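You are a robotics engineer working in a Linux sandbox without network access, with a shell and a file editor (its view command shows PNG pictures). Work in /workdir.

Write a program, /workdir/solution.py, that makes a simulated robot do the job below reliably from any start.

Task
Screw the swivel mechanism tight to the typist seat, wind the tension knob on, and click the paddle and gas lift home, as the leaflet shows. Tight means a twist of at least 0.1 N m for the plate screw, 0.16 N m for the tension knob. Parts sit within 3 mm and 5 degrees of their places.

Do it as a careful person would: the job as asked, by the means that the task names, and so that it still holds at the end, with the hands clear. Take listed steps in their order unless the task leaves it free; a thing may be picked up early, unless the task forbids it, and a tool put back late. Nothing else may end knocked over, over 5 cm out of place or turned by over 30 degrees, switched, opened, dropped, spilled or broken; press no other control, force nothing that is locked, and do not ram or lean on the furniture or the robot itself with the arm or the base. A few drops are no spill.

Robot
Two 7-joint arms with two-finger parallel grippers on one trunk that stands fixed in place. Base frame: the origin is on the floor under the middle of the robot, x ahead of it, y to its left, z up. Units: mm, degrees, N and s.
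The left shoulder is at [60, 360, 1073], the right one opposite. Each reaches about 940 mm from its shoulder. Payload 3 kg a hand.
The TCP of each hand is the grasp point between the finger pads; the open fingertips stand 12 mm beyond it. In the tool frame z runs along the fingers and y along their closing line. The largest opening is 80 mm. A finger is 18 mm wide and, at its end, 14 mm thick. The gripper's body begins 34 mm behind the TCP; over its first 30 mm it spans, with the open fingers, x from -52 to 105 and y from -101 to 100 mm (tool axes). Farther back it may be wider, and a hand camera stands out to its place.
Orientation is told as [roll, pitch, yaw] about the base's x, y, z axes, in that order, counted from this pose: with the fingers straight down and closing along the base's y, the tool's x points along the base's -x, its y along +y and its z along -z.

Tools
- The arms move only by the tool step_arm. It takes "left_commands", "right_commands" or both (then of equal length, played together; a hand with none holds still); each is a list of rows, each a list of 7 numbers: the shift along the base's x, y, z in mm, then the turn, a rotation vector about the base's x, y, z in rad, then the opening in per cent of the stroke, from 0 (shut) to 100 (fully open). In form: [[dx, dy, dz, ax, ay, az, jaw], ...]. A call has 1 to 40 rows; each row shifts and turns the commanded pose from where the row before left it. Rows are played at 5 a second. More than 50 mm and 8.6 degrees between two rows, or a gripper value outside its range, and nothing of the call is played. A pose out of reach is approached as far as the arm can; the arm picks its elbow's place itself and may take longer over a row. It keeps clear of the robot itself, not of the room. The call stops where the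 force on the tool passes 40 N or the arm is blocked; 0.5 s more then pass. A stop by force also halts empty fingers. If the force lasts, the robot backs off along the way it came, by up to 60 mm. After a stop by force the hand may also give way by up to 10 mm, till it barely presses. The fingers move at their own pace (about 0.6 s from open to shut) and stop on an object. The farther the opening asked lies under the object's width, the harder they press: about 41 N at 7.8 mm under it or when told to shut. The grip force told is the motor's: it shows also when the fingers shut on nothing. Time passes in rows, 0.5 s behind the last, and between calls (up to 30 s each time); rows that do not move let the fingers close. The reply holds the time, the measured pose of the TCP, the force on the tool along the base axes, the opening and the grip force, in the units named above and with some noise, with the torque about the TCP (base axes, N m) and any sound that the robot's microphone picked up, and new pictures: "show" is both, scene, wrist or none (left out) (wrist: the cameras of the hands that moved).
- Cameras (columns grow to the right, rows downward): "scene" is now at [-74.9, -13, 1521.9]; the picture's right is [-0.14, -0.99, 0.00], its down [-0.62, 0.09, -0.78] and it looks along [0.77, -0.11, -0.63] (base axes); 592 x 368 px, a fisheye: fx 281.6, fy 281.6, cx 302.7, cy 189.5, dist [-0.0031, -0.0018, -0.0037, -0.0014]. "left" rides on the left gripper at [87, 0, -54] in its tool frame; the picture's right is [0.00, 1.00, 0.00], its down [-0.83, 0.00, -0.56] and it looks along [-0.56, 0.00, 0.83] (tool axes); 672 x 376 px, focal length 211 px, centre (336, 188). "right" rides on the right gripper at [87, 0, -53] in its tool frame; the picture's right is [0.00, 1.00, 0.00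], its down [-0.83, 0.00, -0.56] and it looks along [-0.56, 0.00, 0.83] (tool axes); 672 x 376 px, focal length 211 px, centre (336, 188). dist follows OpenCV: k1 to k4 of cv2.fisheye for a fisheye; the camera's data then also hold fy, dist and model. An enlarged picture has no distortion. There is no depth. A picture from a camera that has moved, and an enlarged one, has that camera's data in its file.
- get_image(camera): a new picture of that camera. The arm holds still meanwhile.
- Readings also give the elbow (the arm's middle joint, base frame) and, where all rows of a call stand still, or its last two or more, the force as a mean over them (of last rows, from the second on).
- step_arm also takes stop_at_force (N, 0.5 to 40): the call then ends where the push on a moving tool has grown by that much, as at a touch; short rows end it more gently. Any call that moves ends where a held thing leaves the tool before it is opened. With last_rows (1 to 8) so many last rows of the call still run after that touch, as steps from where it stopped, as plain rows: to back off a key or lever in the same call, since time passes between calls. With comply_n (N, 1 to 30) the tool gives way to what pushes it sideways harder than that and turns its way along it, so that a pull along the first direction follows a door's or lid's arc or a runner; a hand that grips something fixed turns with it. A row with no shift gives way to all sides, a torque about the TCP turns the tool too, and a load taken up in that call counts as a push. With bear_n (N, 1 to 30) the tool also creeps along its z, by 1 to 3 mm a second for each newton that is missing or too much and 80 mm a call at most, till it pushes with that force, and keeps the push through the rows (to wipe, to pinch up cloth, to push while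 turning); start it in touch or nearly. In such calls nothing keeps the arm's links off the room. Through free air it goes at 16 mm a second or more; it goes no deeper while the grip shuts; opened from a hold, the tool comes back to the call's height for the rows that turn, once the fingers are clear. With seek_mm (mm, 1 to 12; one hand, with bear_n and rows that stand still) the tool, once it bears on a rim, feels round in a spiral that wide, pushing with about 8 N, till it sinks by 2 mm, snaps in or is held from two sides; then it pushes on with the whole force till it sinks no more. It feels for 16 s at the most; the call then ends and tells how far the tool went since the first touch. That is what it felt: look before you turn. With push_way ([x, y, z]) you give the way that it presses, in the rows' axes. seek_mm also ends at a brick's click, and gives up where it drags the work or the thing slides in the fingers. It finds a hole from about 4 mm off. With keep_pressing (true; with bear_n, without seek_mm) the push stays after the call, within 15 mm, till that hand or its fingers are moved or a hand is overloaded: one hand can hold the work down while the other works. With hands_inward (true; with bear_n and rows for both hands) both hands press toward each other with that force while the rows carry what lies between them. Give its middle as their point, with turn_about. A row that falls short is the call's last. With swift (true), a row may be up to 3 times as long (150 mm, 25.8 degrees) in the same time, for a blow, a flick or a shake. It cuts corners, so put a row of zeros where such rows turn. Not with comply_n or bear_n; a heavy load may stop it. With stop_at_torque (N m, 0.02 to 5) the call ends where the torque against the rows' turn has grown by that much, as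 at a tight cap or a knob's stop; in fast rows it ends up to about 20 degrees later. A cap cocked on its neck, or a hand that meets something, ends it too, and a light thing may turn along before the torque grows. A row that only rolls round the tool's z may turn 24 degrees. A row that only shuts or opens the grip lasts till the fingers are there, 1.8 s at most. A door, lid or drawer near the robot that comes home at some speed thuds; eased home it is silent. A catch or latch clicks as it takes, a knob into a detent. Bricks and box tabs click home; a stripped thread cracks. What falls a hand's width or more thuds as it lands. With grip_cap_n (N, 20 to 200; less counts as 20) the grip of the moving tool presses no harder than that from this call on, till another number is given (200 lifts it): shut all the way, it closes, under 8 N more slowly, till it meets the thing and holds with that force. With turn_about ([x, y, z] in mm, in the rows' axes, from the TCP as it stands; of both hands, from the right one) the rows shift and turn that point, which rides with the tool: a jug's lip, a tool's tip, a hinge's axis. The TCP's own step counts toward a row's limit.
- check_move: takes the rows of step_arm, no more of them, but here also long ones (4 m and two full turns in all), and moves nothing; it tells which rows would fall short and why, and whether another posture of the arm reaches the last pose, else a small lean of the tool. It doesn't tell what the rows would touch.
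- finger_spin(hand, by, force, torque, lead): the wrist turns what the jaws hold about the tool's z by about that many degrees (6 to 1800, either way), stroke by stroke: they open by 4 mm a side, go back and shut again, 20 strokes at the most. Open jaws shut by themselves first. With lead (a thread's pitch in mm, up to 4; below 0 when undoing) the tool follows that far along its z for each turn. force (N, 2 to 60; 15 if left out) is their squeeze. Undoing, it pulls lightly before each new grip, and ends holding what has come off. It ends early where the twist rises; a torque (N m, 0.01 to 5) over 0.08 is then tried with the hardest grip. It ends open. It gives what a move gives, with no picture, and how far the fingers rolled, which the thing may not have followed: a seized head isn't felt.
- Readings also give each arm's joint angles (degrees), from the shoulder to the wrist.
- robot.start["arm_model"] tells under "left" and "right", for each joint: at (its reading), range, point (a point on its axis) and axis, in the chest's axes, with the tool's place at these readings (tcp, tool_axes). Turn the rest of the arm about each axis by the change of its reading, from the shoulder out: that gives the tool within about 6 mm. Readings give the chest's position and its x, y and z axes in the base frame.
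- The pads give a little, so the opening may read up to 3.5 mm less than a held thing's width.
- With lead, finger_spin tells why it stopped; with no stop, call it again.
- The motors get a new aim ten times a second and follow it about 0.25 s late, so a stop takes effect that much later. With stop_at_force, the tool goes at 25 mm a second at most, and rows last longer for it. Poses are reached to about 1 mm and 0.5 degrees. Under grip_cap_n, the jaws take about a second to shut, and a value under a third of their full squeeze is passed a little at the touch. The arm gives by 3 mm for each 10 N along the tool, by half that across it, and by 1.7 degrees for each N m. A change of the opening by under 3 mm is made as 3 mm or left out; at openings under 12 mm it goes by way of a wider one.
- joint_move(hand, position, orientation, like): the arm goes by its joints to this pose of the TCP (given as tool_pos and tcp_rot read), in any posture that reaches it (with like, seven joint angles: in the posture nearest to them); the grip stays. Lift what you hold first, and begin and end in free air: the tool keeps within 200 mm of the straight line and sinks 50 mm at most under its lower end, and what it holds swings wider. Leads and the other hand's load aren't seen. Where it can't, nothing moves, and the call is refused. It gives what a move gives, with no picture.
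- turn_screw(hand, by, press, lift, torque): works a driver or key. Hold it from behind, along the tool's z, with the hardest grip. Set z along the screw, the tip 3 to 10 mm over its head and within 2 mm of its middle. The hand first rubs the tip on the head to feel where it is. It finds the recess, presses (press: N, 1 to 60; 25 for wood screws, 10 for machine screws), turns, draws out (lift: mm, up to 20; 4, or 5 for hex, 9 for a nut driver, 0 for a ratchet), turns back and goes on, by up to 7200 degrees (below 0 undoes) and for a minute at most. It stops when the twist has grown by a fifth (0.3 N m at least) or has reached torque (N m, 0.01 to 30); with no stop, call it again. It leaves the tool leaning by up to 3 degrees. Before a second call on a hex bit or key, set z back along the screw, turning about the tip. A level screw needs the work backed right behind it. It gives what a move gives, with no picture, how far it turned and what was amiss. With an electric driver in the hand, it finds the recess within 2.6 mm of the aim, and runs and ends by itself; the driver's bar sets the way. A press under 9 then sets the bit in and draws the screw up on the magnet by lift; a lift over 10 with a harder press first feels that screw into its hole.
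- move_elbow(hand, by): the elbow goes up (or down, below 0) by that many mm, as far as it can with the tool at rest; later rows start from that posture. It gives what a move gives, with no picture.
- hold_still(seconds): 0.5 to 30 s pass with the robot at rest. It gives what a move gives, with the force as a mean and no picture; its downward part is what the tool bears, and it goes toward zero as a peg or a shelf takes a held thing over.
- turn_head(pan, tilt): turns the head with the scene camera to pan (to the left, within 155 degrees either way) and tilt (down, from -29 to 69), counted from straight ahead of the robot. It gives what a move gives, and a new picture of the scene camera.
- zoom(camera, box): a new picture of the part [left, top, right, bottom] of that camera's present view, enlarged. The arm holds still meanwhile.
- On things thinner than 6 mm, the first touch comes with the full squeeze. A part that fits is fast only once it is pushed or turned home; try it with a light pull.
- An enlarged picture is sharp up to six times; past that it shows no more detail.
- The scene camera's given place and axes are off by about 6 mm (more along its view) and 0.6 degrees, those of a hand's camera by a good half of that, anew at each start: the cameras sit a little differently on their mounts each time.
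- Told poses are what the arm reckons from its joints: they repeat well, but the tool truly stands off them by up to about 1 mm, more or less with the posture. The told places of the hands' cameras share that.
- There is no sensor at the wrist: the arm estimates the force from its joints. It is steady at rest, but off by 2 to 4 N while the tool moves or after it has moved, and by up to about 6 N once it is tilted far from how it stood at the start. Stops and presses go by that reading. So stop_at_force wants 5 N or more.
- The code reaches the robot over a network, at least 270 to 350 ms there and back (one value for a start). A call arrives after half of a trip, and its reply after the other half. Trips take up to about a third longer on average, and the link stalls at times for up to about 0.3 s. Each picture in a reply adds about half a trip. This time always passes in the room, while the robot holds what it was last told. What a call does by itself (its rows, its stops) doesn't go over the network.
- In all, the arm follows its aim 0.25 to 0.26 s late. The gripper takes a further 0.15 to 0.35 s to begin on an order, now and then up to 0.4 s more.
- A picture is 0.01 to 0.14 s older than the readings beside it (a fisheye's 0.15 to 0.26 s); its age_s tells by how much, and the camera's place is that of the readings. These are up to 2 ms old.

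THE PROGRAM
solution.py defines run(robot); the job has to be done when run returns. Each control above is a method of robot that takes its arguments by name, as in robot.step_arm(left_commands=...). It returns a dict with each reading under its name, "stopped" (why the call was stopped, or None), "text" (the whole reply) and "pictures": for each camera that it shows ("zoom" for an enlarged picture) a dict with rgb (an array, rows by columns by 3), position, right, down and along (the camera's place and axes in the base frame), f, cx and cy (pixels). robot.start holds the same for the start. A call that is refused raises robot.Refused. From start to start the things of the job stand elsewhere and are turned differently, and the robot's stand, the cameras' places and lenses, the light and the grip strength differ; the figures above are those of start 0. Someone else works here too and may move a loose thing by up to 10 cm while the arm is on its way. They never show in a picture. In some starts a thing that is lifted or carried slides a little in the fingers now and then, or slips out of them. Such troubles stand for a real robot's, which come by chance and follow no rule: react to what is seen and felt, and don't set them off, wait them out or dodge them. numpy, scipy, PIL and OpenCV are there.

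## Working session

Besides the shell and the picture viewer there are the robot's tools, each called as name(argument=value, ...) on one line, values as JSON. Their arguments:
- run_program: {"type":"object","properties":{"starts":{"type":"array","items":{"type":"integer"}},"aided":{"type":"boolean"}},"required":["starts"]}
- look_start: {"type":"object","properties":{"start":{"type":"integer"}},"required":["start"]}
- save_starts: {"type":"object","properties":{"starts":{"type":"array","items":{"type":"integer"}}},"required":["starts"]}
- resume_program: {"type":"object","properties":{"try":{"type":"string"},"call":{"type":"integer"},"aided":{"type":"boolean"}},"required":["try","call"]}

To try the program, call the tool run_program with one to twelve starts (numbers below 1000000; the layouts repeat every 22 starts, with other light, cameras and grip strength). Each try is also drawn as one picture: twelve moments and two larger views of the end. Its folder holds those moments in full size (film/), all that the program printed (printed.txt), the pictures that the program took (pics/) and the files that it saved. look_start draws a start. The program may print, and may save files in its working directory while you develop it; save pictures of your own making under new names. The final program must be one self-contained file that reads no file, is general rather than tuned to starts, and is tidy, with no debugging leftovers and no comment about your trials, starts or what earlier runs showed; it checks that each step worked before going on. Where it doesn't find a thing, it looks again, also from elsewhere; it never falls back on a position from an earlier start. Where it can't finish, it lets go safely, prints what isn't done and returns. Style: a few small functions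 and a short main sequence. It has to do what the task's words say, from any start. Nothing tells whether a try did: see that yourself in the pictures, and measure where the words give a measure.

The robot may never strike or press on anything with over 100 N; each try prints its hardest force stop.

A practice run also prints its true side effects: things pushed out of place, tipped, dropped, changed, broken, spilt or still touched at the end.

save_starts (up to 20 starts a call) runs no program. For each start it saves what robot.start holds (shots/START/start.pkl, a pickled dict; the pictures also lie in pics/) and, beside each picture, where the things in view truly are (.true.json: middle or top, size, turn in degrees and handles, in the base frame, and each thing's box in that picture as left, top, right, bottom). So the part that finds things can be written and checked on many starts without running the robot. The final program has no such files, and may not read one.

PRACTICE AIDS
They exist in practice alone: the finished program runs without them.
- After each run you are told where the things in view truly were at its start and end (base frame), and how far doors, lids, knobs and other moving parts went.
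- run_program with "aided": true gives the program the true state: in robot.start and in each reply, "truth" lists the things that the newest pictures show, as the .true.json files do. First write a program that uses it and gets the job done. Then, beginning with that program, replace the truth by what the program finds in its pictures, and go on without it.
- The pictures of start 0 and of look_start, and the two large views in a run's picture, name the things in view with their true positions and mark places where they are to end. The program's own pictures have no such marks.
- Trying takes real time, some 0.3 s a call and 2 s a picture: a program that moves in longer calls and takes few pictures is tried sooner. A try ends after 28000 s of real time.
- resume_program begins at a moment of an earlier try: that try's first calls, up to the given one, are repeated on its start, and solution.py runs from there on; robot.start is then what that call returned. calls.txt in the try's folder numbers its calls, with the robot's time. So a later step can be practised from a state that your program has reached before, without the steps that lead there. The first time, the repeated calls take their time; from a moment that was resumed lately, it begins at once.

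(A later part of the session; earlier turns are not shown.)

```bash
cd /workdir; cat src/g_handle.py
```

```text
# ---------------------------------------------------------------- taking things up and putting them down

# pose: the tool in the part's frame; opening: before the fingers shut; widths: the least and most they then read
Grip = namedtuple('Grip', 'pose opening widths cost')
SHARES = (0, 1, 0.5, 0.25, 0.75)
LEANS = (0, 15, -15, 25, -25, 35, -35, 45, -45)


def low_grip(thing, point, floor, depth, yaw, lean):
    """The tool in the thing's frame, with the point so deep along the fingers and their ends just over the floor."""
    hand = hand_at((0, 0, 0), yaw, lean)
    x, y, _ = apply(thing.pose, point) - apply(hand, [depth * np.clip(lean / 35, -0.7, 0.7), 0, depth])
    return inverse(thing.pose) @ shift(x, y, floor + 0.3 - apply(hand, fingers(0))[:, 2].min()) @ hand


def grips_across(lift, places, width):
    """The ways to take the lying gas lift at places along its axis, where it has a width."""
    return [Grip(inverse(lift.pose) @ level(*apply(lift.pose, along * UP), bearing(lift.pose[:3, 2]) + flip)
                 @ turn('XY', 180 + roll, lean) @ shift(z=-rise), width + 14, (width - 5, width + 3),
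                 abs(along - 8) / 2 + abs(lean) / 5 + abs(roll) / 4 + rise / 2)
            for along, flip, lean, roll, rise in product(places, (0, 180), (0, 15, -15, 30, -30), range(-16, 17, 8), (0, 4, 8))]


def grips_from_above(thing, floor):
    """The ways to take a resting thing; a screw may have to be taken askew or from the plate, but has to lie."""
    part, yaw = thing.part, yaw_of(thing.pose)
    if part is SCREW and thing.pose[2, 2] < -0.9:
        return []
    if part is SCREW:
        rises = (0, PLATE + MARGIN) if floor > BENCH_HEIGHT + SEAT_HEIGHT / 2 else (0,)
        return [Grip(low_grip(thing, [0, 0, -min(abs(off), 50) / 12], floor + rise, 8.5, yaw + off + flip, lean),
                     22 + abs(off) / 12, (4, 20), abs(off) / 2 + abs(lean) / 8 + 3 * rise)
                for off, flip, lean, rise in product(range(-85, 91, 5), (0, 180), range(-45, 41, 5), rises)]
    if part is KNOB and abs(thing.pose[2, 2]) < 0.9:
        return grips_to_tumble(thing, floor, LEANS)
    if part is KNOB:
        return [Grip(low_grip(thing, [0, 0, 0], floor + rise, depth, side, lean), 58, (36, 44), abs(lean) / 2 + depth)
                for side, lean, (rise, depth) in product(range(0, 360, 20), LEANS + (-55,), ((3, 0), (12, 8)))]
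    if part is PADDLE:
        holds = ((0, 17, 90, 2), (0, 20, 0, 13), (56, 42, 90, 1))
        return [Grip(low_grip(thing, [0, y, 0], floor + rise, 3, yaw + side + flip, lean), width + 16,
                     (width - 4, width + 4), abs(lean) / 3 + rise + y / 5)
                for (y, width, side, rise), flip, lean in product(holds, (0, 180), LEANS)]
    if part is MECHANISM:
        return [Grip(hand_at(SOCKET - [0, 0, 12], side, lean), 66, (33, 40), abs(lean) / 2 - abs(side % 180 - 90) / 6)
                for side, lean in product(range(0, 360, 15), LEANS[:5])]
    if thing.pose[2, 2] > 0.9:
        return [Grip(hand_at((0, 0, 62 + abs(lean) / 10), side, lean), 72, (44, 52), abs(lean) / 2)
                for side, lean in product(range(0, 360, 20), LEANS[:5])]
    if thing.pose[2, 2] < -0.9:
        return [Grip(hand_at((0, 0, 0), side, lean), 72, (46, 52), 0)
                for side, lean in product(range(0, 360, 20), (90, -90))]
    return grips_across(thing, (8, -2, 18), 50)


def grips_to_tumble(thing, floor, leans=(35, -45, -55)):
    """The ways to take a knob or a paddle across its x axis, with the hand leaning far."""
    width, heights = (40, (8, 13.5, 19)) if thing.part is KNOB else (17, (4, 8))
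    return [Grip(inverse(thing.pose) @ hand_at(apply(thing.pose, height * UP), yaw_of(thing.pose) + side, lean),
                 width + 16, (width - 4, width + 4), abs(lean) / 10 + abs(height - 13) / 5)
            for height, side, lean in product(heights, (90, -90), leans)]


def ease(scene, arm, thing, pose, opening):
    """How well the hand can work at a pose: by the room around it and by the ranges of the arm."""
    around = scene.walls(thing, at(pose))
    return -max(15 - room(around, arm, pose, opening), 0) ** 2 / 8 - max(abs(arm.split(pose)[1]) - 60, 0) / 20 \
        - max(arm.overreach(pose) + 30, 0) / 5


def choose(scene, arm, thing, grips, goals, *but):
    """The best grip, and the best goal for it, that leave the hand free at both ends; or None."""
    here, there = scene.solids(*but), scene.solids(thing)
    grips = sorted((grip._replace(cost=grip.cost + scene.whim()) for grip in grips), key=lambda grip: grip.cost)
    grips = islice((grip for grip in grips if free(here, arm, thing.pose @ grip.pose, grip.opening)), 40)
    for grip in sorted(grips, key=lambda grip: grip.cost - ease(scene, arm, thing, thing.pose @ grip.pose, grip.opening)):
        fits = [(ease(scene, arm, thing, goal @ grip.pose, grip.opening) - cost, goal)
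                for goal, cost in goals if free(there, arm, goal @ grip.pose, grip.opening)]
        for _, goal in sorted(fits, key=lambda fit: -fit[0])[:6]:
            if can_visit(scene, arm, thing.pose @ grip.pose, goal @ grip.pose):
                return grip, goal
    return None


def close_on(arm, thing, grip):
    """Come down on the thing from behind the grip, and grip it; for a screw the fingers feel for the floor."""
    hand = shift(z=3 * (thing.part is SCREW)) @ thing.pose @ grip.pose
    if arm.feel(hand, force=12, step=4) and length(at(arm.pose) - at(hand)) > 15 * (thing.part is MECHANISM):
        raise Trouble(f'the fingers met something beside the {thing.part.name}')
    if thing.part is SCREW:
        arm.feel(shift(z=-6) @ hand)
    if not grip.widths[0] < arm.grip(0) < grip.widths[1]:
        raise Trouble(f'the fingers missed the {thing.part.name}')
    arm.load, arm.held = thing, inverse(grip.pose)
    arm.move(shift(z=4) @ arm.aim, step=4)


def take(scene, arm, thing, grip):
    """Look at the thing once more from just behind the grip, or from above if it is hidden there; take it up."""
    part, was, arm.opening = thing.part, thing.pose, grip.opening
    travel(scene, arm, backed(was @ grip.pose))
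    view = arm.shoot(at(was), extent(part) + 10)
    seen = match_shape(view, part, spins(part, was, 6), min(extent(part) / 4, 16))
    if seen and seen[0][0] > 0.77 * faint(scene, thing, at(was)):
        thing.pose = refined(view, part, seen[0][1])
    elif inspect(scene, arm, thing, at(was)) and apart(thing.pose, was, np.vstack(part.pieces)) < 6:
        travel(scene, arm, backed(thing.pose @ grip.pose))
    else:
        raise Trouble(f'the {part.name} is no longer where it was')
    close_on(arm, thing, grip)
    arm.move(backed(arm.aim), step=8)


def let_go(arm, opening):
    """Open the fingers and draw them back."""
    if arm.load:
        arm.load.pose, arm.load = arm.pose @ arm.held, None
    arm.grip(opening)
    arm.move(backed(arm.aim), step=10)


def sight(scene, arm, hand, mark, pose):
    """Come over a pose of the hand and look at a mark under it, if need be past the load; gives where the mark is."""
    for rise, aside in ((40, 0), (40, 45), (40, -45), (70, 0), (25, 0)):
        travel(scene, arm, arm.drawn_in(shift(z=rise) @ hand @ shift(y=aside)))
        point = shape_in(arm.shoot(at(pose), extent(mark) + 12), mark, pose, 8)
        if point is not None:
            if aside:
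                travel(scene, arm, arm.drawn_in(shift(z=rise) @ hand))
            return point
    raise Trouble(f'the place for the {arm.load.part.name} was not seen')


def mate(arm, hand, tip, least, most, widths):
    """Lower the load from the pose at which its tip meets a hole or a pin; if it lands on the rim, it feels around."""
    arm.settle(shift(z=7) @ hand, apply(arm.held, tip))
    arm.feel(shift(z=-most) @ hand)
    for width in widths:
        if hand[2, 3] - arm.pose[2, 3] < least:
            arm.bear(8, seek_mm=width)
            arm.ease()
    if hand[2, 3] - arm.pose[2, 3] < least:
        raise Trouble(f'the {arm.load.part.name} did not go into its place')


def put(scene, arm, goal):
    """Set the load down at a pose and let it go; gives the pose of the hand as it opened."""
    thing, hand = arm.load, goal @ inverse(arm.held)
    travel(scene, arm, shift(z=6) @ backed(hand))
    if not arm.feel(shift(z=8) @ hand, force=8, step=5):
        arm.settle(shift(z=5) @ hand)
        arm.feel(shift(z=0.8) @ hand, force=8, step=2)
    hand = arm.pose
    let_go(arm, arm.width + 14)
    thing.pose = goal
    return hand


def pick(scene, arm, thing, goals, grips=grips_from_above):
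    """Take a resting thing up for one of the goals, each a pose with its cost; gives that goal, or None."""
    choice = choose(scene, arm, thing, grips(thing, scene.floor(arm, at(thing.pose))[2]), goals)
    if choice is None:
        return None
    take(scene, arm, thing, choice[0])
    return choice[1]


def carry(scene, arm, thing, goals):
    """Move a resting thing to one of the goals; tells whether the hand found a way."""
    goal = pick(scene, arm, thing, goals)
    if goal is not None:
        put(scene, arm, goal)
    return goal is not None


def turns_at(pose):
    return [(spun(pose, yaw), 0) for yaw in range(0, 360, 15)]


def resting_places(scene, arm, thing, keep_off=(), rest=None):
    """Poses at which the thing can rest with room around it, each with its cost; the nearest come first."""
    rest = shift(*-scene.floor(arm, at(thing.pose))) @ thing.pose if rest is None else rest
    spare, points = 25 if thing.part is MECHANISM else 10, cloud(thing.part)
    for step in sorted(product(range(-400, 401, 20), repeat=2), key=lambda step: np.hypot(*step)):
        spot = scene.floor(arm, at(thing.pose)[:2] + step)
        on_seat, on_bench = scene.inside(spot)
        if on_seat > extent(thing.part) + 15 or (on_seat < 0 and on_bench > np.clip(extent(thing.part), 35, 85)):
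            solids = scene.walls(thing, spot) + list(keep_off)
            poses = (level(*spot, yaw) @ rest for yaw in range(0, 360, 15 if thing.part is LIFT else 45))
            yield from ((pose, np.hypot(*step) / 20) for pose in poses if gap(solids, apply(pose, points)).min() > spare)


def takeable(scene, arm, thing, *but):
    """Whether some grip on a resting thing is free, if some of the things around it were away."""
    solids = scene.solids(*but)
    return any(free(solids, arm, thing.pose @ grip.pose, grip.opening)
               for grip in grips_from_above(thing, scene.floor(arm, at(thing.pose))[2]))


def pulls_into_open(scene, arm, thing):
    """The straight pulls that a thing has room for, the best first; the gas lift only slides lengthwise."""
    points, walls, pulls, edge = thing.points(), scene.walls(thing), ring(35, 0, count=16), 20
    if thing.part is LIFT:
        points = apply(thing.pose, LIFT_SKIN) + 7 * UP
        pulls, edge = np.outer(np.r_[-160:0:20, 20:161:20], thing.pose[:3, 2] * [1, 1, 0]), 35
    least = min(gap(walls, points).min(), 2) - 1

    def cost(pull):
        if thing.part is not LIFT:
            return max(length(at(thing.pose) + pull - arm.shoulder) - 800, 0) - min(gap(walls, points + pull).min(), 25)
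        solids, grips = scene.solids(thing), grips_across(thing, (8,), 50)[::2]
        ways = sum(free(solids, arm, shift(*pull) @ thing.pose @ grip.pose, grip.opening) for grip in grips)
        return length(pull) / 20 - 3 * min(ways, 5)
    return sorted((pull for pull in pulls if max(scene.inside(at(thing.pose) + pull)) > edge
                   and all(gap(walls, points + share * pull).min() > least for share in SHARES)),
                  key=lambda pull: cost(pull) + scene.whim())


def drag(scene, arm, thing):
    """Press shut fingers on a thing that no grip can take where it lies, and draw it nearer and into the open."""
    points, solids = thing.points(), scene.solids(thing)
    top = points[points[:, 2] > points[:, 2].max() - 1.5].mean(0)
    offsets = np.outer((0, -20, 20, -33, 33), thing.pose[:3, 2]) if thing.part is LIFT else \
        np.r_[[[0, 0, 0]], ring(13 if thing.part is KNOB else 5, 0, count=8)]
    for pull, lean, offset, yaw in product(pulls_into_open(scene, arm, thing)[:4], LEANS, offsets, range(0, 360, 15)):
        ends = apply(hand_at((0, 0, 0), yaw, lean), fingers(0))
        hand = hand_at(top + offset - ends[ends[:, 2] < ends[:, 2].min() + 0.5].mean(0), yaw, lean)
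        if all(free(solids, arm, shift(*share * pull) @ hand, 0) for share in SHARES):
            arm.opening = 0
            travel(scene, arm, backed(hand))
            arm.move(arm.drawn_in(shift(z=8) @ hand), step=8)
            if arm.feel(shift(z=-6) @ hand):
                arm.press(8, arm.path(arm.aim, shift(*pull) @ arm.aim, 4))
                thing.pose = shift(*pull) @ thing.pose
            let_go(arm, 0)
            return True
    return False


def drag_lift(scene, arm, lift):
    """Draw the lying gas lift, by the end of its rod, to where the fingers get round its middle."""
    solids = scene.solids(lift)
    end, grips = shift(*apply(lift.pose, LIFT_TIP + 10 * UP)), grips_across(lift, (6, -4, 16), 50)[::3]
    skin, goals = lathe(*((25 if z > -45 else 14, z) for z in range(-116, 74, 9))), []
    for move in product(range(-60, 61, 20), range(-60, 61, 20), [0], range(-30, 31, 10)):
        poses = [end @ level(*share * np.array(move)) @ inverse(end) @ lift.pose for share in (0.3, 0.6, 1)]
        if min(scene.inside(point)[1] for point in apply(poses[-1], [-60 * UP, 60 * UP])) > 20 \
                and all(gap(solids, apply(pose, skin) + 7 * UP).min() > 1 for pose in poses):
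            ways = sum(free(solids, arm, poses[-1] @ grip.pose, grip.opening) for grip in grips)
            goals += [(poses[-1], length(move) / 20 - min(ways, 20))] if ways else []
    choice = choose(scene, arm, lift, grips_across(lift, (-95, -106), 27), goals)
    if choice is not None:
        grip, goal = choice
        arm.opening = grip.opening
        travel(scene, arm, backed(lift.pose @ grip.pose))
        close_on(arm, lift, grip)
        arm.move(shift(z=10) @ arm.aim, *(shift(z=rise) @ goal @ grip.pose for rise in (14, 3)), step=3)
        let_go(arm, grip.opening)


def fetch(scene, thing, goals, grips=grips_from_above):
    """Take a thing up for one of the goals; if no hand can, it is first put where one can. Gives arm and goal."""
    for _ in range(5):
        near = scene.nearer(at(thing.pose))
        find(scene, near, thing)
        for arm in (near, scene.other(near)):
            goal = pick(scene, arm, thing, goals, grips)
            if goal is not None:
                return arm, goal
        plain = sorted(grips(thing, scene.floor(near, at(thing.pose))[2]), key=lambda grip: grip.cost)
        solids = scene.solids(thing)
        useful = [(arm, grip) for arm, grip in product(scene.arms, plain[:20])
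                  if any(free(solids, arm, goal @ grip.pose, grip.opening) for goal, _ in goals)]
        handy = ((place, cost) for place, cost in resting_places(scene, near, thing)
                 if cost > 0 and any(free(solids, arm, place @ grip.pose, grip.opening + 10) for arm, grip in useful))
        if not carry(scene, near, thing, list(islice(handy, 0, 240, 3))) and not drag(scene, near, thing):
            break
    raise Trouble(f'no hand finds a way to bring the {thing.part.name} to its place')


def turn_up(scene, thing):
    """Set a knob or a paddle the right way up if a fall has left it otherwise; the knob goes a quarter at a time."""
    for _ in range(7):
        near = scene.nearer(at(thing.pose))
        find(scene, near, thing)
        if thing.pose[2, 2] > 0.9:
            return
        rest = PADDLE_ON_TIP if thing.part is PADDLE else KNOB_ON_SIDE if thing.pose[2, 2] < -0.9 else shift()
        places = list(islice(resting_places(scene, near, thing, rest=rest), 0, 2000, 11))
        put(scene, *fetch(scene, thing, places, grips_to_tumble))
    raise Trouble(f'the {thing.part.name} could not be turned the right way up')


def check_hold(arm):
    """See how the gas lift has turned and slid between the fingers that hold it across."""
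    hand, held = arm.pose, arm.held

    def place(x):
        return hand @ shift(z=x[2]) @ turn('y', x[0]) @ held @ shift(z=x[1])
    seen = fit_outline(arm.shoot(at(hand), 400), LIFT.pieces, place, [0.02, 0.1, 0.1], (6, 6, 3, 3, 1.5, 1))
    if apart(seen, hand @ held, [(0, 0, 0)]) > 16:
        raise Trouble('the gas lift sits askew in the fingers')
    arm.held = inverse(hand) @ seen


def sink_lift(scene, mouth):
    """Stand the gas lift upright with its rod in the hole at a point."""
    arm, goal = fetch(scene, scene.lift, turns_at(shift(*mouth - LIFT_TIP - 30 * UP)))
    travel(scene, arm, shift(z=55) @ goal @ inverse(arm.held))
    if abs(arm.held[2, 2]) < 0.7:
        check_hold(arm)
    hand = shift(z=30) @ goal @ inverse(arm.held)
    mate(arm, hand, LIFT_TIP, 12, 18, (7, 12))
    arm.bear(10, rows=15)
    arm.ease()
    if hand[2, 3] - arm.pose[2, 3] > 48:
        raise Trouble('the gas lift went down beside its hole')
    let_go(arm, 72)


def set_aside(scene, thing, *keep_off):
    """Move a thing that is in the way to the nearest free place on the bench."""
    keep_off += (solid(scene.seat, SEAT * [1, 1, -1] - [0, 0, 9]),)
    places = list(islice(resting_places(scene, scene.nearer(at(thing.pose)), thing, keep_off), 0, 600, 5))
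    put(scene, *fetch(scene, thing, places))
```

```bash
cd /workdir; cat src/h_steps.py src/k_main.py
```

```text
# ---------------------------------------------------------------- making ready

def level_grips(screw, floor):
    """The ways to take a lying screw by its head with the hand nearly in line with it."""
    return [Grip(low_grip(screw, [0, 0, 0], floor, 8.5, yaw_of(screw.pose) + 180, -lean), 22, (8, 12), -lean)
            for lean in (72, 66, 60)]


def lies_ready(scene, screw):
    """Whether the screw lies at the near edge of the seat, its head toward the robot."""
    seat, half = scene.squared_seat()
    pose = inverse(seat) @ screw.pose
    return abs(pose[0, 3] + half[0] - 30) < 12 and abs(pose[1, 3]) < 100 and pose[0, 2] < -0.92


def edge_places(scene, screw):
    """The free places for a screw along the near edge of the seat, clear of where the lever will be."""
    seat, half = scene.squared_seat()
    taken = [at(other.pose) for other in scene.screws if other is not screw and other.pose is not None]
    taken += [apply(scene.seat, TAB * [1, 1, 0])]
    poses = [(seat @ level(30 - half[0], y, 0, 180) @ SCREW.rests[0], abs(y) / 20) for y in (-84, -42, 0, 42, 84)]
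    return [(pose, cost) for pose, cost in poses if length(np.subtract(taken, at(pose))).min() > 32]


def seat_holds(scene, pull, *but):
    """Poses of both shut hands from which they have room to slide the seat so far; or None.

    To draw it near they press on its top, for any other way they take it between them.
    """
    seat, half = scene.squared_seat()
    solids, on_top = scene.solids('seat', *but), pull[0] < 0
    for ahead, roll in product((-50, -75, -98, -25, 0, 30), (0, 15, 30)):
        poses = [[seat @ shift(ahead, arm.sign * (half[1] + (-50 if on_top else 19)), 0 if on_top else -22)
                  @ turn('y', -roll) @ hand_at((0, 0, FINGERTIP), yaw * arm.sign) for yaw in (90, -90)[::1 if on_top else -1]]
                 for arm in scene.arms]
        hands = [[pose for pose in each if all(free(solids, arm, shift(*share * pull) @ pose, 0) for share in SHARES)]
                 for arm, each in zip(scene.arms, poses)]
        if all(hands):
            return [each[0] for each in hands]
    return None


def move_both(scene, step, rows, **options):
    """Shift both hands by so many equal steps, the first for the left hand and the second for the right."""
    commands = {}
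    for arm, each in zip(scene.arms, step):
        commands.update(arm.commands(shift(*each * k) @ arm.aim for k in range(1, rows + 1)))
    stopped = scene.left.call('step_arm', **commands, **options)['stopped']
    for arm in scene.arms:
        arm.aim = arm.pose
    return stopped


def draw_seat(scene, hands, pull):
    """Press both hands on the seat and slide it; the arms give, so they go a little farther than it should."""
    inward = np.array([[0, -1.0, 0], [0, 1.0, 0]]) @ scene.squared_seat()[0][:3, :3].T
    way, rows = np.array([-UP, -UP]) if pull[0] < 0 else inward, int(np.ceil(length(pull) / 4))
    for arm, pose in zip(scene.arms, hands):
        arm.opening = 0
        cross(scene, arm, shift(z=12 * (pull[0] < 0)) @ pose)
    middle = list(map(float, (at(scene.left.pose) - at(scene.right.pose)) / 2))
    press = dict(bear_n=15, push_way=[0, 0, -1]) if pull[0] < 0 else \
        dict(bear_n=25 if pull[0] else 8, hands_inward=True, turn_about=middle)
    move_both(scene, 2 * way, 5)
    move_both(scene, 0 * way, 6, **press)
    stopped = move_both(scene, [pull / rows] * 2, min(rows + 3, 40), **press)
    move_both(scene, -3 * way, 6)
    move_both(scene, [15 * UP] * 2, 5)
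    scene.move_seat(shift(*pull * (0.5 if stopped else 0.95)) @ scene.seat)


def seat_meets(scene, pull, points, least):
    """Whether the seat comes nearer to some points than the least gap, and than it is now, when it is slid."""
    body = SEAT * [1, 1, 2] + 50 * UP
    gaps = [gap([solid(shift(*share * pull) @ scene.seat, body, 60)], points).min() for share in SHARES]
    return min(gaps) < min(gaps[0] - 1, least)


def can_slide(scene, pull):
    fixed = apply(scene.station, np.vstack([FIXTURES[name] for name in ('rack', 'strip', 'block')]))
    return scene.inside(at(scene.seat) + pull)[1] > SAFE_ON_BENCH and not seat_meets(scene, pull, fixed, -8)


def slide_seat(scene, goal):
    """Slide the seat's middle to a place, along one axis at a time; parts that are in the way are set aside."""
    for _ in range(8):
        pull = np.r_[goal - at(scene.seat)[:2], 0]
        pull *= abs(pull) == abs(pull).max()
        if length(pull) < 12:
            return
        if not can_slide(scene, pull):
            break
        hands = seat_holds(scene, pull)
        blockers = [thing for thing in scene.loose() if seat_meets(scene, pull, thing.points(), 6)
                    or (not hands and seat_holds(scene, pull, thing))]
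        if blockers:
            set_aside(scene, blockers[0], *(solid(shift(*share * pull) @ scene.seat, SEAT * [1.3, 1.1, 1]) for share in SHARES))
        elif hands:
            draw_seat(scene, hands, pull)
            find_seat(scene, scene.nearer(at(scene.seat)))
    raise Trouble('the seat could not be moved')


def make_room(scene, screw):
    """Move what keeps the hand from a screw, a loose part or the seat; or else draw the screw into the open."""
    arm, (seat, half) = scene.nearer(at(screw.pose)), scene.squared_seat()
    spot = apply(inverse(seat), at(screw.pose)) * [1, 1, 0]
    beyond = abs(spot) - np.r_[half, 999]
    away = -30 * np.sign(spot) * (beyond == beyond.max())
    near = [thing for thing in scene.loose() if gap(thing.solids(), at(screw.pose)) < 130]
    culprits = [thing for thing in near if takeable(scene, arm, screw, thing)]
    slides = 0 < beyond.max() < 110 and can_slide(scene, away)
    if not culprits and slides and scene.tries % 2 == 0 and takeable(scene, arm, screw, 'seat'):
        slide_seat(scene, (at(seat) + away)[:2])
    elif not culprits and drag(scene, arm, screw):
        find(scene, arm, screw)
    elif near:
        set_aside(scene, (culprits + near)[0], solid(screw.pose, box(*[(-90, 90)] * 3)))
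    elif slides:
        slide_seat(scene, (at(seat) + away)[:2])
    else:
        raise Trouble('a screw lies where no hand can take it')


def lay_ready(scene, screw, looker):
    """Bring a screw to the near edge of the seat; one that had to be taken or laid askew needs a second go."""
    find(scene, looker, screw)
    for _ in range(9):
        if lies_ready(scene, screw):
            return
        places = edge_places(scene, screw)
        askew = [(spun(pose, yaw), cost) for pose, cost in places for yaw in range(30, 360, 30)]
        arms = sorted(scene.arms, key=lambda arm: length(at(screw.pose) - arm.shoulder) + 100 * arm.sign)
        for goals, arm in product((places, askew), arms):
            if carry(scene, arm, screw, goals):
                find(scene, arm, screw)
                break
        else:
            make_room(scene, screw)
    raise Trouble('a screw could not be laid ready')


def lay_screws(scene):
    """Those that can be taken as they lie come first, those that have not been seen come last."""
    def rank(screw):
        return 2 if screw.pose is None else not takeable(scene, scene.right, screw)
    find_seat(scene, scene.right)
    for _ in scene.screws:
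        waiting = [screw for screw in scene.screws if screw.pose is None or not lies_ready(scene, screw)]
        if waiting:
            screw = min(waiting, key=rank)
            lay_ready(scene, screw, scene.right if screw.pose is None else scene.nearer(at(screw.pose)))


def bring_seat_near(scene):
    """Slide the seat to where the arms reach all of its holes."""
    find_seat(scene, scene.nearer(at(scene.seat)))
    (x, y), (rack_x, rack_y) = at(scene.seat)[:2], at(scene.station)[:2]
    slide_seat(scene, np.minimum((x, y), (max(655, rack_x - 174), max(70, rack_y + 245))))


# ---------------------------------------------------------------- the main sequence

def recover(scene):
    """After trouble: note what has slipped out of a hand, draw the hand back, and put back what it still holds."""
    for arm in scene.arms:
        arm.aim = arm.pose
        if arm.load and arm.grip(0) < 2:
            arm.load.pose = shift(*scene.floor(arm, at(arm.pose @ arm.held))) @ arm.load.part.rests[0]
            arm.load = None
        if length(at(arm.pose) - at(arm.home)) > 20:
            if not arm.load:
                arm.grip(min(arm.width + 10, STROKE) if arm.width > 2 else 0)
            with suppress(Trouble):
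                arm.move(arm.drawn_in(shift(z=30) @ arm.aim if arm.load else backed(arm.aim, 30)), step=6)
        if arm.load is scene.driver:
            return_driver(scene)
        elif arm.load:
            put(scene, arm, arm.load.pose)


def attempt(scene, step):
    """Do a step, beginning it anew after trouble; tells whether it came out right."""
    scene.sounds.clear()
    for scene.tries in range(6):
        try:
            if scene.tries:
                recover(scene)
            step(scene)
            return True
        except Exception as trouble:
            print(f'{step.__name__}: {trouble}')
    return False


def stand_clear(scene):
    """Lower what a hand may still hold till it rests, let it go, and park both hands."""
    for arm in scene.arms:
        if arm.load:
            arm.feel(shift(z=-300) @ arm.aim, step=4)
            let_go(arm, min(arm.width + 14, STROKE))
        park(scene, arm)


STEPS = [('find the parts', survey), ('lay the screws ready', lay_screws), ('draw the seat near', bring_seat_near),
         ('set the mechanism on the seat', place_mechanism), ('stand the screws in their holes', set_screws),
         ('drive the screws tight', drive_screws), ('wind the tension knob on', wind_knob),
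         ('click the paddle home', fit_paddle), ('click the gas lift home', fit_lift)]


def run(robot):
    scene, steps = Scene(robot), list(STEPS)
    while steps and attempt(scene, steps[0][1]):
        steps.pop(0)
    if steps:
        attempt(scene, recover)
    attempt(scene, stand_clear)
    print('Not done: ' + '; '.join(words for words, _ in steps) if steps else 'The seat is assembled.')
```

```bash
cd /workdir; cat src/i_assemble.py src/j_finish.py
```

```text
# ---------------------------------------------------------------- the steps of the leaflet

def peer(scene, arm, k):
    """Look straight down at a hole of the plate.

    Gives whether a screw is in it, and where the hole and the insert's bore are seen (or None), on the seat's level.
    A screw's head stands for both.
    """
    foot = apply(scene.mechanism.pose, HOLES[k])
    view = look(scene, arm, foot + PLATE * UP, 14)

    def seen(shape, near, height, reach):
        point = shape_in(view, shape, shift(*near + height * UP), reach)
        return None if point is None else point - height * UP
    head = seen(circle(5.25, 0.55), foot, PLATE + HEAD_OVER_PLATE + 2, 10)
    if head is not None:
        return True, head, head
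    hole = seen(circle(4.2), foot, PLATE, 5)
    return False, hole, None if hole is None else seen(circle(2.8, 0.4), hole, -6, 3)


def misfit(scene, arm):
    """Measure plate and seat through the holes; gives how far a hole is from its insert at the worst."""
    _, holes, bores = zip(*(peer(scene, arm, k) for k in range(len(HOLES))))
    if any(hole is None for hole in holes):
        raise Trouble('a hole of the mechanism was not seen')
    plate = scene.mechanism.pose = fit_level(HOLES, np.array(holes))
    pairs = [each for each in zip(HOLES, holes, bores) if each[2] is not None]
    if len(pairs) < 3 or apart(plate, scene.seat, HOLES) > 4.5:
        return np.inf
    pattern, holes, bores = np.swapaxes(pairs, 0, 1)
    scene.seat = fit_level(pattern, bores) @ inverse(fit_level(pattern, holes)) @ plate
    return apart(plate, scene.seat, HOLES)


def align(scene, arm, hand):
    """Grip the mechanism again at a pose of the hand and edge it over, till its holes lie over the inserts."""
    for allowed in np.linspace(1.0, 1.5, 7):
        find(scene, arm, scene.mechanism)
        if misfit(scene, arm) < allowed:
            scene.hold = inverse(scene.mechanism.pose) @ hand
            return
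        off = (apply(scene.mechanism.pose, SOCKET) - at(hand))[:2]
        hand, arm.opening = shift(*off * (length(off) > 4)) @ hand, 60
        travel(scene, arm, backed(hand))
        arm.move(shift(z=4) @ hand, step=8)
        arm.settle(hand)
        arm.grip(0)
        arm.settle(scene.seat @ inverse(scene.mechanism.pose) @ arm.pose)
        hand, scene.mechanism.pose = arm.pose, scene.seat
        let_go(arm, 60)
    raise Trouble('the holes of the mechanism did not come over the inserts')


def place_mechanism(scene):
    """Set the mechanism on the seat; after two tries that failed it is taken off, to see the inserts again."""
    arm, mechanism = scene.left, scene.mechanism
    find(scene, arm, mechanism)
    if scene.inside(at(mechanism.pose))[0] > 0 and scene.tries % 2 == 0:
        set_aside(scene, mechanism)
    if scene.inside(at(mechanism.pose))[0] < 0:
        find_seat(scene, arm)
    if pick(scene, arm, mechanism, [(scene.seat, 0)]) is None:
        raise Trouble('the hand finds no way to bring the mechanism to the seat')
    align(scene, arm, put(scene, arm, scene.seat))
    mechanism.fitted = True


def head_in(view, pose, known, stiffness):
    """The pose of an upright screw by the bright ring on its head; its place is best known along one way."""
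    top, eye = apply(pose, HEAD_TOP), at(view.pose)
    image, grid = view.plan(view.light(), top, 17, 0.2)
    spots = round_spots(image, 0.2, (3.4, 4.3), (4.7, 6)) * (abs(grid - top).max(2) < 11)
    if spots.max() < 0.25:
        raise Trouble('the head of a screw was not seen')
    ray = grid.reshape(-1, 3)[spots.argmax()] - eye
    start = eye + ray * ((top - eye) @ known) / (ray @ known)
    ways = np.c_[view.pose[:3, :2], ray / length(ray)]

    def place(x):
        return shift(*start - top + ways @ x[:3]) @ pose @ shift(*HEAD_TOP) @ turn('yx', *x[3:]) @ shift(*-HEAD_TOP)
    return fit_outline(view, [ring(HEAD_RING, HEAD_TOP[2])], place, [0, 0, stiffness, 0.01, 0.01], (0.8, 0.5, 0.4), True)


def fetch_screw(scene, screw, k):
    """Take a screw that lies ready by its head, in line with the fingers; gives the arm and the pose to bring it to."""
    hole = apply(scene.mechanism.pose, HOLES[k] + PLATE * UP)
    near = scene.nearer(hole)
    for arm in (near, scene.other(near)):
        lay_ready(scene, screw, arm)
        goal = pick(scene, arm, screw, turns_at(shift(*hole - SCREW_TIP - 4.5 * UP)), level_grips)
        if goal is not None:
            return arm, goal
    raise Trouble('no hand finds a way to bring a screw to its hole')


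def right_screw(scene, arm, screw, hole, head):
    """Close the fingers on a screw that leans in a hole, which sets it upright; gives the pose that it then has."""
    screw.pose, arm.opening = shift(*hole + 11 * UP), 2 * length((head - hole)[:2]) + 19
    for off, flip in product((0, 15, -15, 30, -30), (90, -90)):
        hand = hand_at(hole + (FINGERTIP + 9) * UP, bearing(head - hole) + off + flip)
        if free(scene.solids(screw), arm, hand):
            travel(scene, arm, backed(hand))
            close_on(arm, screw, Grip(inverse(screw.pose) @ hand, arm.opening, (4, 13), 0))
            return screw.pose
    raise Trouble('the hand finds no way to a screw that leans')


def insert_screw(scene, arm, goal, k, offset):
    """Guide the held screw through a hole of the plate into the bore, which lies by an offset from it."""
    hole = shift(*apply(scene.mechanism.pose, HOLES[k] + PLATE * UP))
    aim = sight(scene, arm, goal @ inverse(arm.held), circle(4.2), hole) + 0.6 * offset
    guess = arm.pose @ arm.held
    held = inverse(arm.pose) @ head_in(arm.shoot(at(guess), 14), guess, arm.pose[:3, 0], 0.1)
    if abs(held[1, 3]) > 2.5 or held[2, 2] > -0.97:
        raise Trouble('the screw sits askew in the fingers')
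    arm.held = held
    mate(arm, level(*aim - SCREW_TIP, yaw_of(goal)) @ inverse(held), SCREW_TIP, 5, 10, (2.5, 2))
    let_go(arm, 22)


def set_screw(scene, k):
    """See to it that a screw stands upright in a hole."""
    near = scene.nearer(apply(scene.seat, HOLES[k]))
    find_seat(scene, near)
    for _ in range(6):
        foot = apply(scene.mechanism.pose, HOLES[k])
        screw = min((each for each in scene.screws if not each.fitted), key=lambda each: length(at(each.pose) - foot))
        filled, hole, bore = peer(scene, near, k)
        if filled and length(hole - foot) < 3.5:
            screw.pose, screw.fitted = shift(*hole + (PLATE + HEAD_OVER_PLATE) * UP), True
            return
        if filled:
            insert_screw(scene, near, right_screw(scene, near, screw, foot + PLATE * UP, hole), k, np.zeros(3))
        elif hole is None:
            lay_ready(scene, screw, near)
        else:
            scene.move_seat(shift(*hole - foot) @ scene.seat)
            if bore is None or length(bore - hole) > 1.8:
                find_seat(scene, scene.left)
                align(scene, scene.left, scene.mechanism.pose @ scene.hold)
                find_seat(scene, near)
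                bore = hole
            insert_screw(scene, *fetch_screw(scene, screw, k), k, bore - hole)
    raise Trouble('the screw does not stand in its hole')


def set_screws(scene):
    for k in np.argsort(apply(scene.seat, HOLES)[:, 1]):
        if all(length(at(screw.pose) - apply(scene.seat, HOLES[k])) > 30 for screw in scene.screws if screw.fitted):
            set_screw(scene, k)


def take_driver(scene):
    """The driver is held leaning, so that the camera sees its bit past the way bar."""
    arm, driver = scene.right, scene.driver
    find_driver(scene)
    tips = [at(screw.pose) + 15 * UP for screw in scene.screws]
    poses = [driver.pose] + [level(*tip - DRIVER_TIP, arm.outward(tip)) for tip in tips]
    for lean in (17, 21, 25, 30):
        grip = Grip(hand_at((0, 0, -16), 180, lean), 64, (39, 45), 0)
        if all(arm.reaches(shift(z=rise) @ pose @ grip.pose) for pose in poses for rise in (0, 110)):
            arm.opening = grip.opening
            travel(scene, arm, shift(z=45) @ driver.pose @ grip.pose)
            close_on(arm, driver, grip)
            return arm.move(shift(z=90) @ arm.aim, step=10)
    raise Trouble('the driver cannot be brought to all of the screws')


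def find_bit(scene, arm):
    """Hold the driver over the plain wood of its rack and see where its bit ends; a slip turns it about the fingers."""
    travel(scene, arm, shift(0, 20, 95) @ scene.driver.pose @ inverse(arm.held))
    guess = arm.pose @ arm.held @ shift(*DRIVER_TIP)
    view = arm.shoot(at(guess), 30)
    tips = [at(pose) for score, pose in match_shape(view, BIT, [guess], 20) if score > BIT.sure]
    if not tips:
        raise Trouble('the bit of the driver was not seen')
    was, now = apply(inverse(arm.pose), [at(guess), min(tips, key=lambda tip: view.project(tip)[1])])
    arm.held = nudge(np.r_[0, 0, 0, np.degrees(np.cross(was, now)) / (was @ was)]) @ arm.held


def drive(scene, screw):
    """Press the driver on a screw, harder and harder, till its clutch clicks; note how far the screw has gone down."""
    arm = scene.right
    find_bit(scene, arm)

    def hand(top):
        return level(*top - DRIVER_TIP, arm.outward(top)) @ inverse(arm.held)
    travel(scene, arm, shift(z=28) @ hand(at(screw.pose)))
    seen = head_in(arm.shoot(at(screw.pose), 16), screw.pose, UP, 3)
    scene.move_seat(shift(*(apply(seen, HEAD_TOP) - at(screw.pose))[:2]) @ scene.seat)
    on_top = hand(apply(screw.pose, HEAD_TOP))
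    arm.settle(shift(z=8) @ on_top, apply(arm.held, DRIVER_TIP))
    arm.feel(shift(z=-9) @ on_top, force=5)
    scene.sounds.clear()
    for force in (13, 13, 16, 16, 19, 19):
        if not scene.heard('click'):
            arm.bear(force, rows=10)
    arm.ease()
    seated = arm.bench + SEAT_HEIGHT + PLATE + HEAD_SEATED
    screw.pose[2, 3] = np.clip(apply(arm.pose @ arm.held, DRIVER_TIP)[2] - HEAD_TOP[2] + RECESS, seated, screw.pose[2, 3])
    screw.fast = scene.heard('click') and screw.pose[2, 3] < seated + 2.5
    arm.move(shift(z=25) @ on_top, step=6)


def return_driver(scene):
    arm, mouth = scene.right, apply(scene.station, RACK_HOLE)
    find_bit(scene, arm)
    hole = shape_in(arm.shoot(mouth, 20), circle(4.7), shift(*mouth), 12)
    if hole is None:
        raise Trouble('the hole in the rack was not seen')
    hand = shift(*hole - DRIVER_TIP) @ inverse(arm.held)
    mate(arm, hand, DRIVER_TIP, 45, 70, (3, 5))
    arm.load = None
    arm.grip(64)
    arm.move(shift(z=55) @ arm.aim, step=10)


def drive_screws(scene):
    if not all(screw.fast for screw in scene.screws):
        find_seat(scene, scene.right)
        take_driver(scene)
        for screw in scene.screws * 3:
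            if not screw.fast:
                drive(scene, screw)
        return_driver(scene)
    if not all(screw.fast for screw in scene.screws):
        raise Trouble('a screw did not go down tight')


def bring_over(scene, thing, place, goals, grips, mark):
    """Bring a thing over the pin at a place, whose end looks like the mark; gives the arm and its pose as they meet."""
    turn_up(scene, thing)
    arm, goal = fetch(scene, thing, goals, grips)
    end = sight(scene, arm, goal @ inverse(arm.held), mark, place)
    return arm, shift(*end - at(goal)) @ goal @ inverse(arm.held)


def touch_top(scene, thing):
    """Lay shut fingers on the top of a fitted part; gives the arm and how much higher than expected it is."""
    top = apply(thing.pose, np.vstack(thing.part.pieces).max(0) * UP)
    arm, solids = scene.nearer(top), scene.solids(thing)
    arm.opening = 0
    for lean, yaw in product((0, 10, 20, 30), (180, 135, 225)):
        hand = hand_at(top, arm.outward(top) + yaw, lean) @ shift(z=-FINGERTIP)
        if free(solids, arm, hand) and arm.reaches(shift(z=20) @ hand):
            travel(scene, arm, shift(z=20) @ hand)
            if arm.feel(shift(z=-15) @ hand):
                return arm, arm.pose[2, 3] - hand[2, 3]
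            break
    thing.fitted = False
    raise Trouble(f'the {thing.part.name} was not felt in its place')


def upright_grips(thing, floor):
    return [grip for grip in grips_from_above(thing, floor) if (thing.pose @ grip.pose)[2, 2] < -0.999]


def wind_knob(scene):
    """Set the knob on the stud, spin it till the twist rises, and feel that it has gone down."""
    knob = scene.knob
    find_seat(scene, scene.nearer(at(scene.seat)))
    stud = scene.mechanism.pose @ shift(*STUD)
    if not knob.fitted:
        arm, hand = bring_over(scene, knob, stud, turns_at(stud), upright_grips, circle(3))
        mate(arm, hand, (0, 0, 0), 1.5, 15, (5,))
        arm.load = None
        for _ in range(7):
            knob.fitted = 'torque asked' in arm.use('finger_spin', by=1800, force=15, torque=0.3, lead=1.25)['text']
            if knob.fitted:
                break
        else:
            arm.load = knob
            raise Trouble('the knob did not catch its thread')
        knob.pose = stud @ shift(z=-KNOB_TRAVEL)
        let_go(arm, 58)
    arm, high = touch_top(scene, knob)
    let_go(arm, 0)
    if high > 5:
        raise Trouble('the knob is tight before it is down')


def press_home(scene, thing):
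    """Press on the top of a part, harder and harder, till it snaps home."""
    arm, _ = touch_top(scene, thing)
    for force in (15, 22, 30):
        if not scene.heard('snap', 'click'):
            arm.bear(force)
    if not scene.heard('snap', 'click'):
        arm.feel(shift(z=-6) @ arm.aim, force=15, step=0.3)
    else:
        arm.ease()
    let_go(arm, 0)
    if not scene.heard('snap', 'click'):
        raise Trouble(f'the {thing.part.name} did not click home')


def side_grips(paddle, floor):
    return [grip for grip in grips_from_above(paddle, floor) if abs(grip.pose[0, 1]) > 0.9 and grip.pose[1, 3] < 20]


def fit_paddle(scene):
    paddle = scene.paddle
    find_seat(scene, scene.nearer(at(scene.seat)))
    if not paddle.fitted:
        tab = scene.mechanism.pose @ shift(*TAB)
        arm, hand = bring_over(scene, paddle, tab, [(tab @ turn('z', -90), 0)], side_grips, TAB_END)
        mate(arm, hand, (0, 0, 0), 5, 25, (4,))
        arm.bear(10)
        arm.ease()
        if not 11 < hand[2, 3] - arm.pose[2, 3] < 23:
            raise Trouble('the paddle did not go on its tab')
        let_go(arm, 34)
        paddle.fitted = True
    press_home(scene, paddle)


def fit_lift(scene):
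    if not scene.lift.fitted:
        find_seat(scene, scene.right)
        sink_lift(scene, apply(scene.mechanism.pose, SOCKET))
        scene.lift.fitted = True
    press_home(scene, scene.lift)
```

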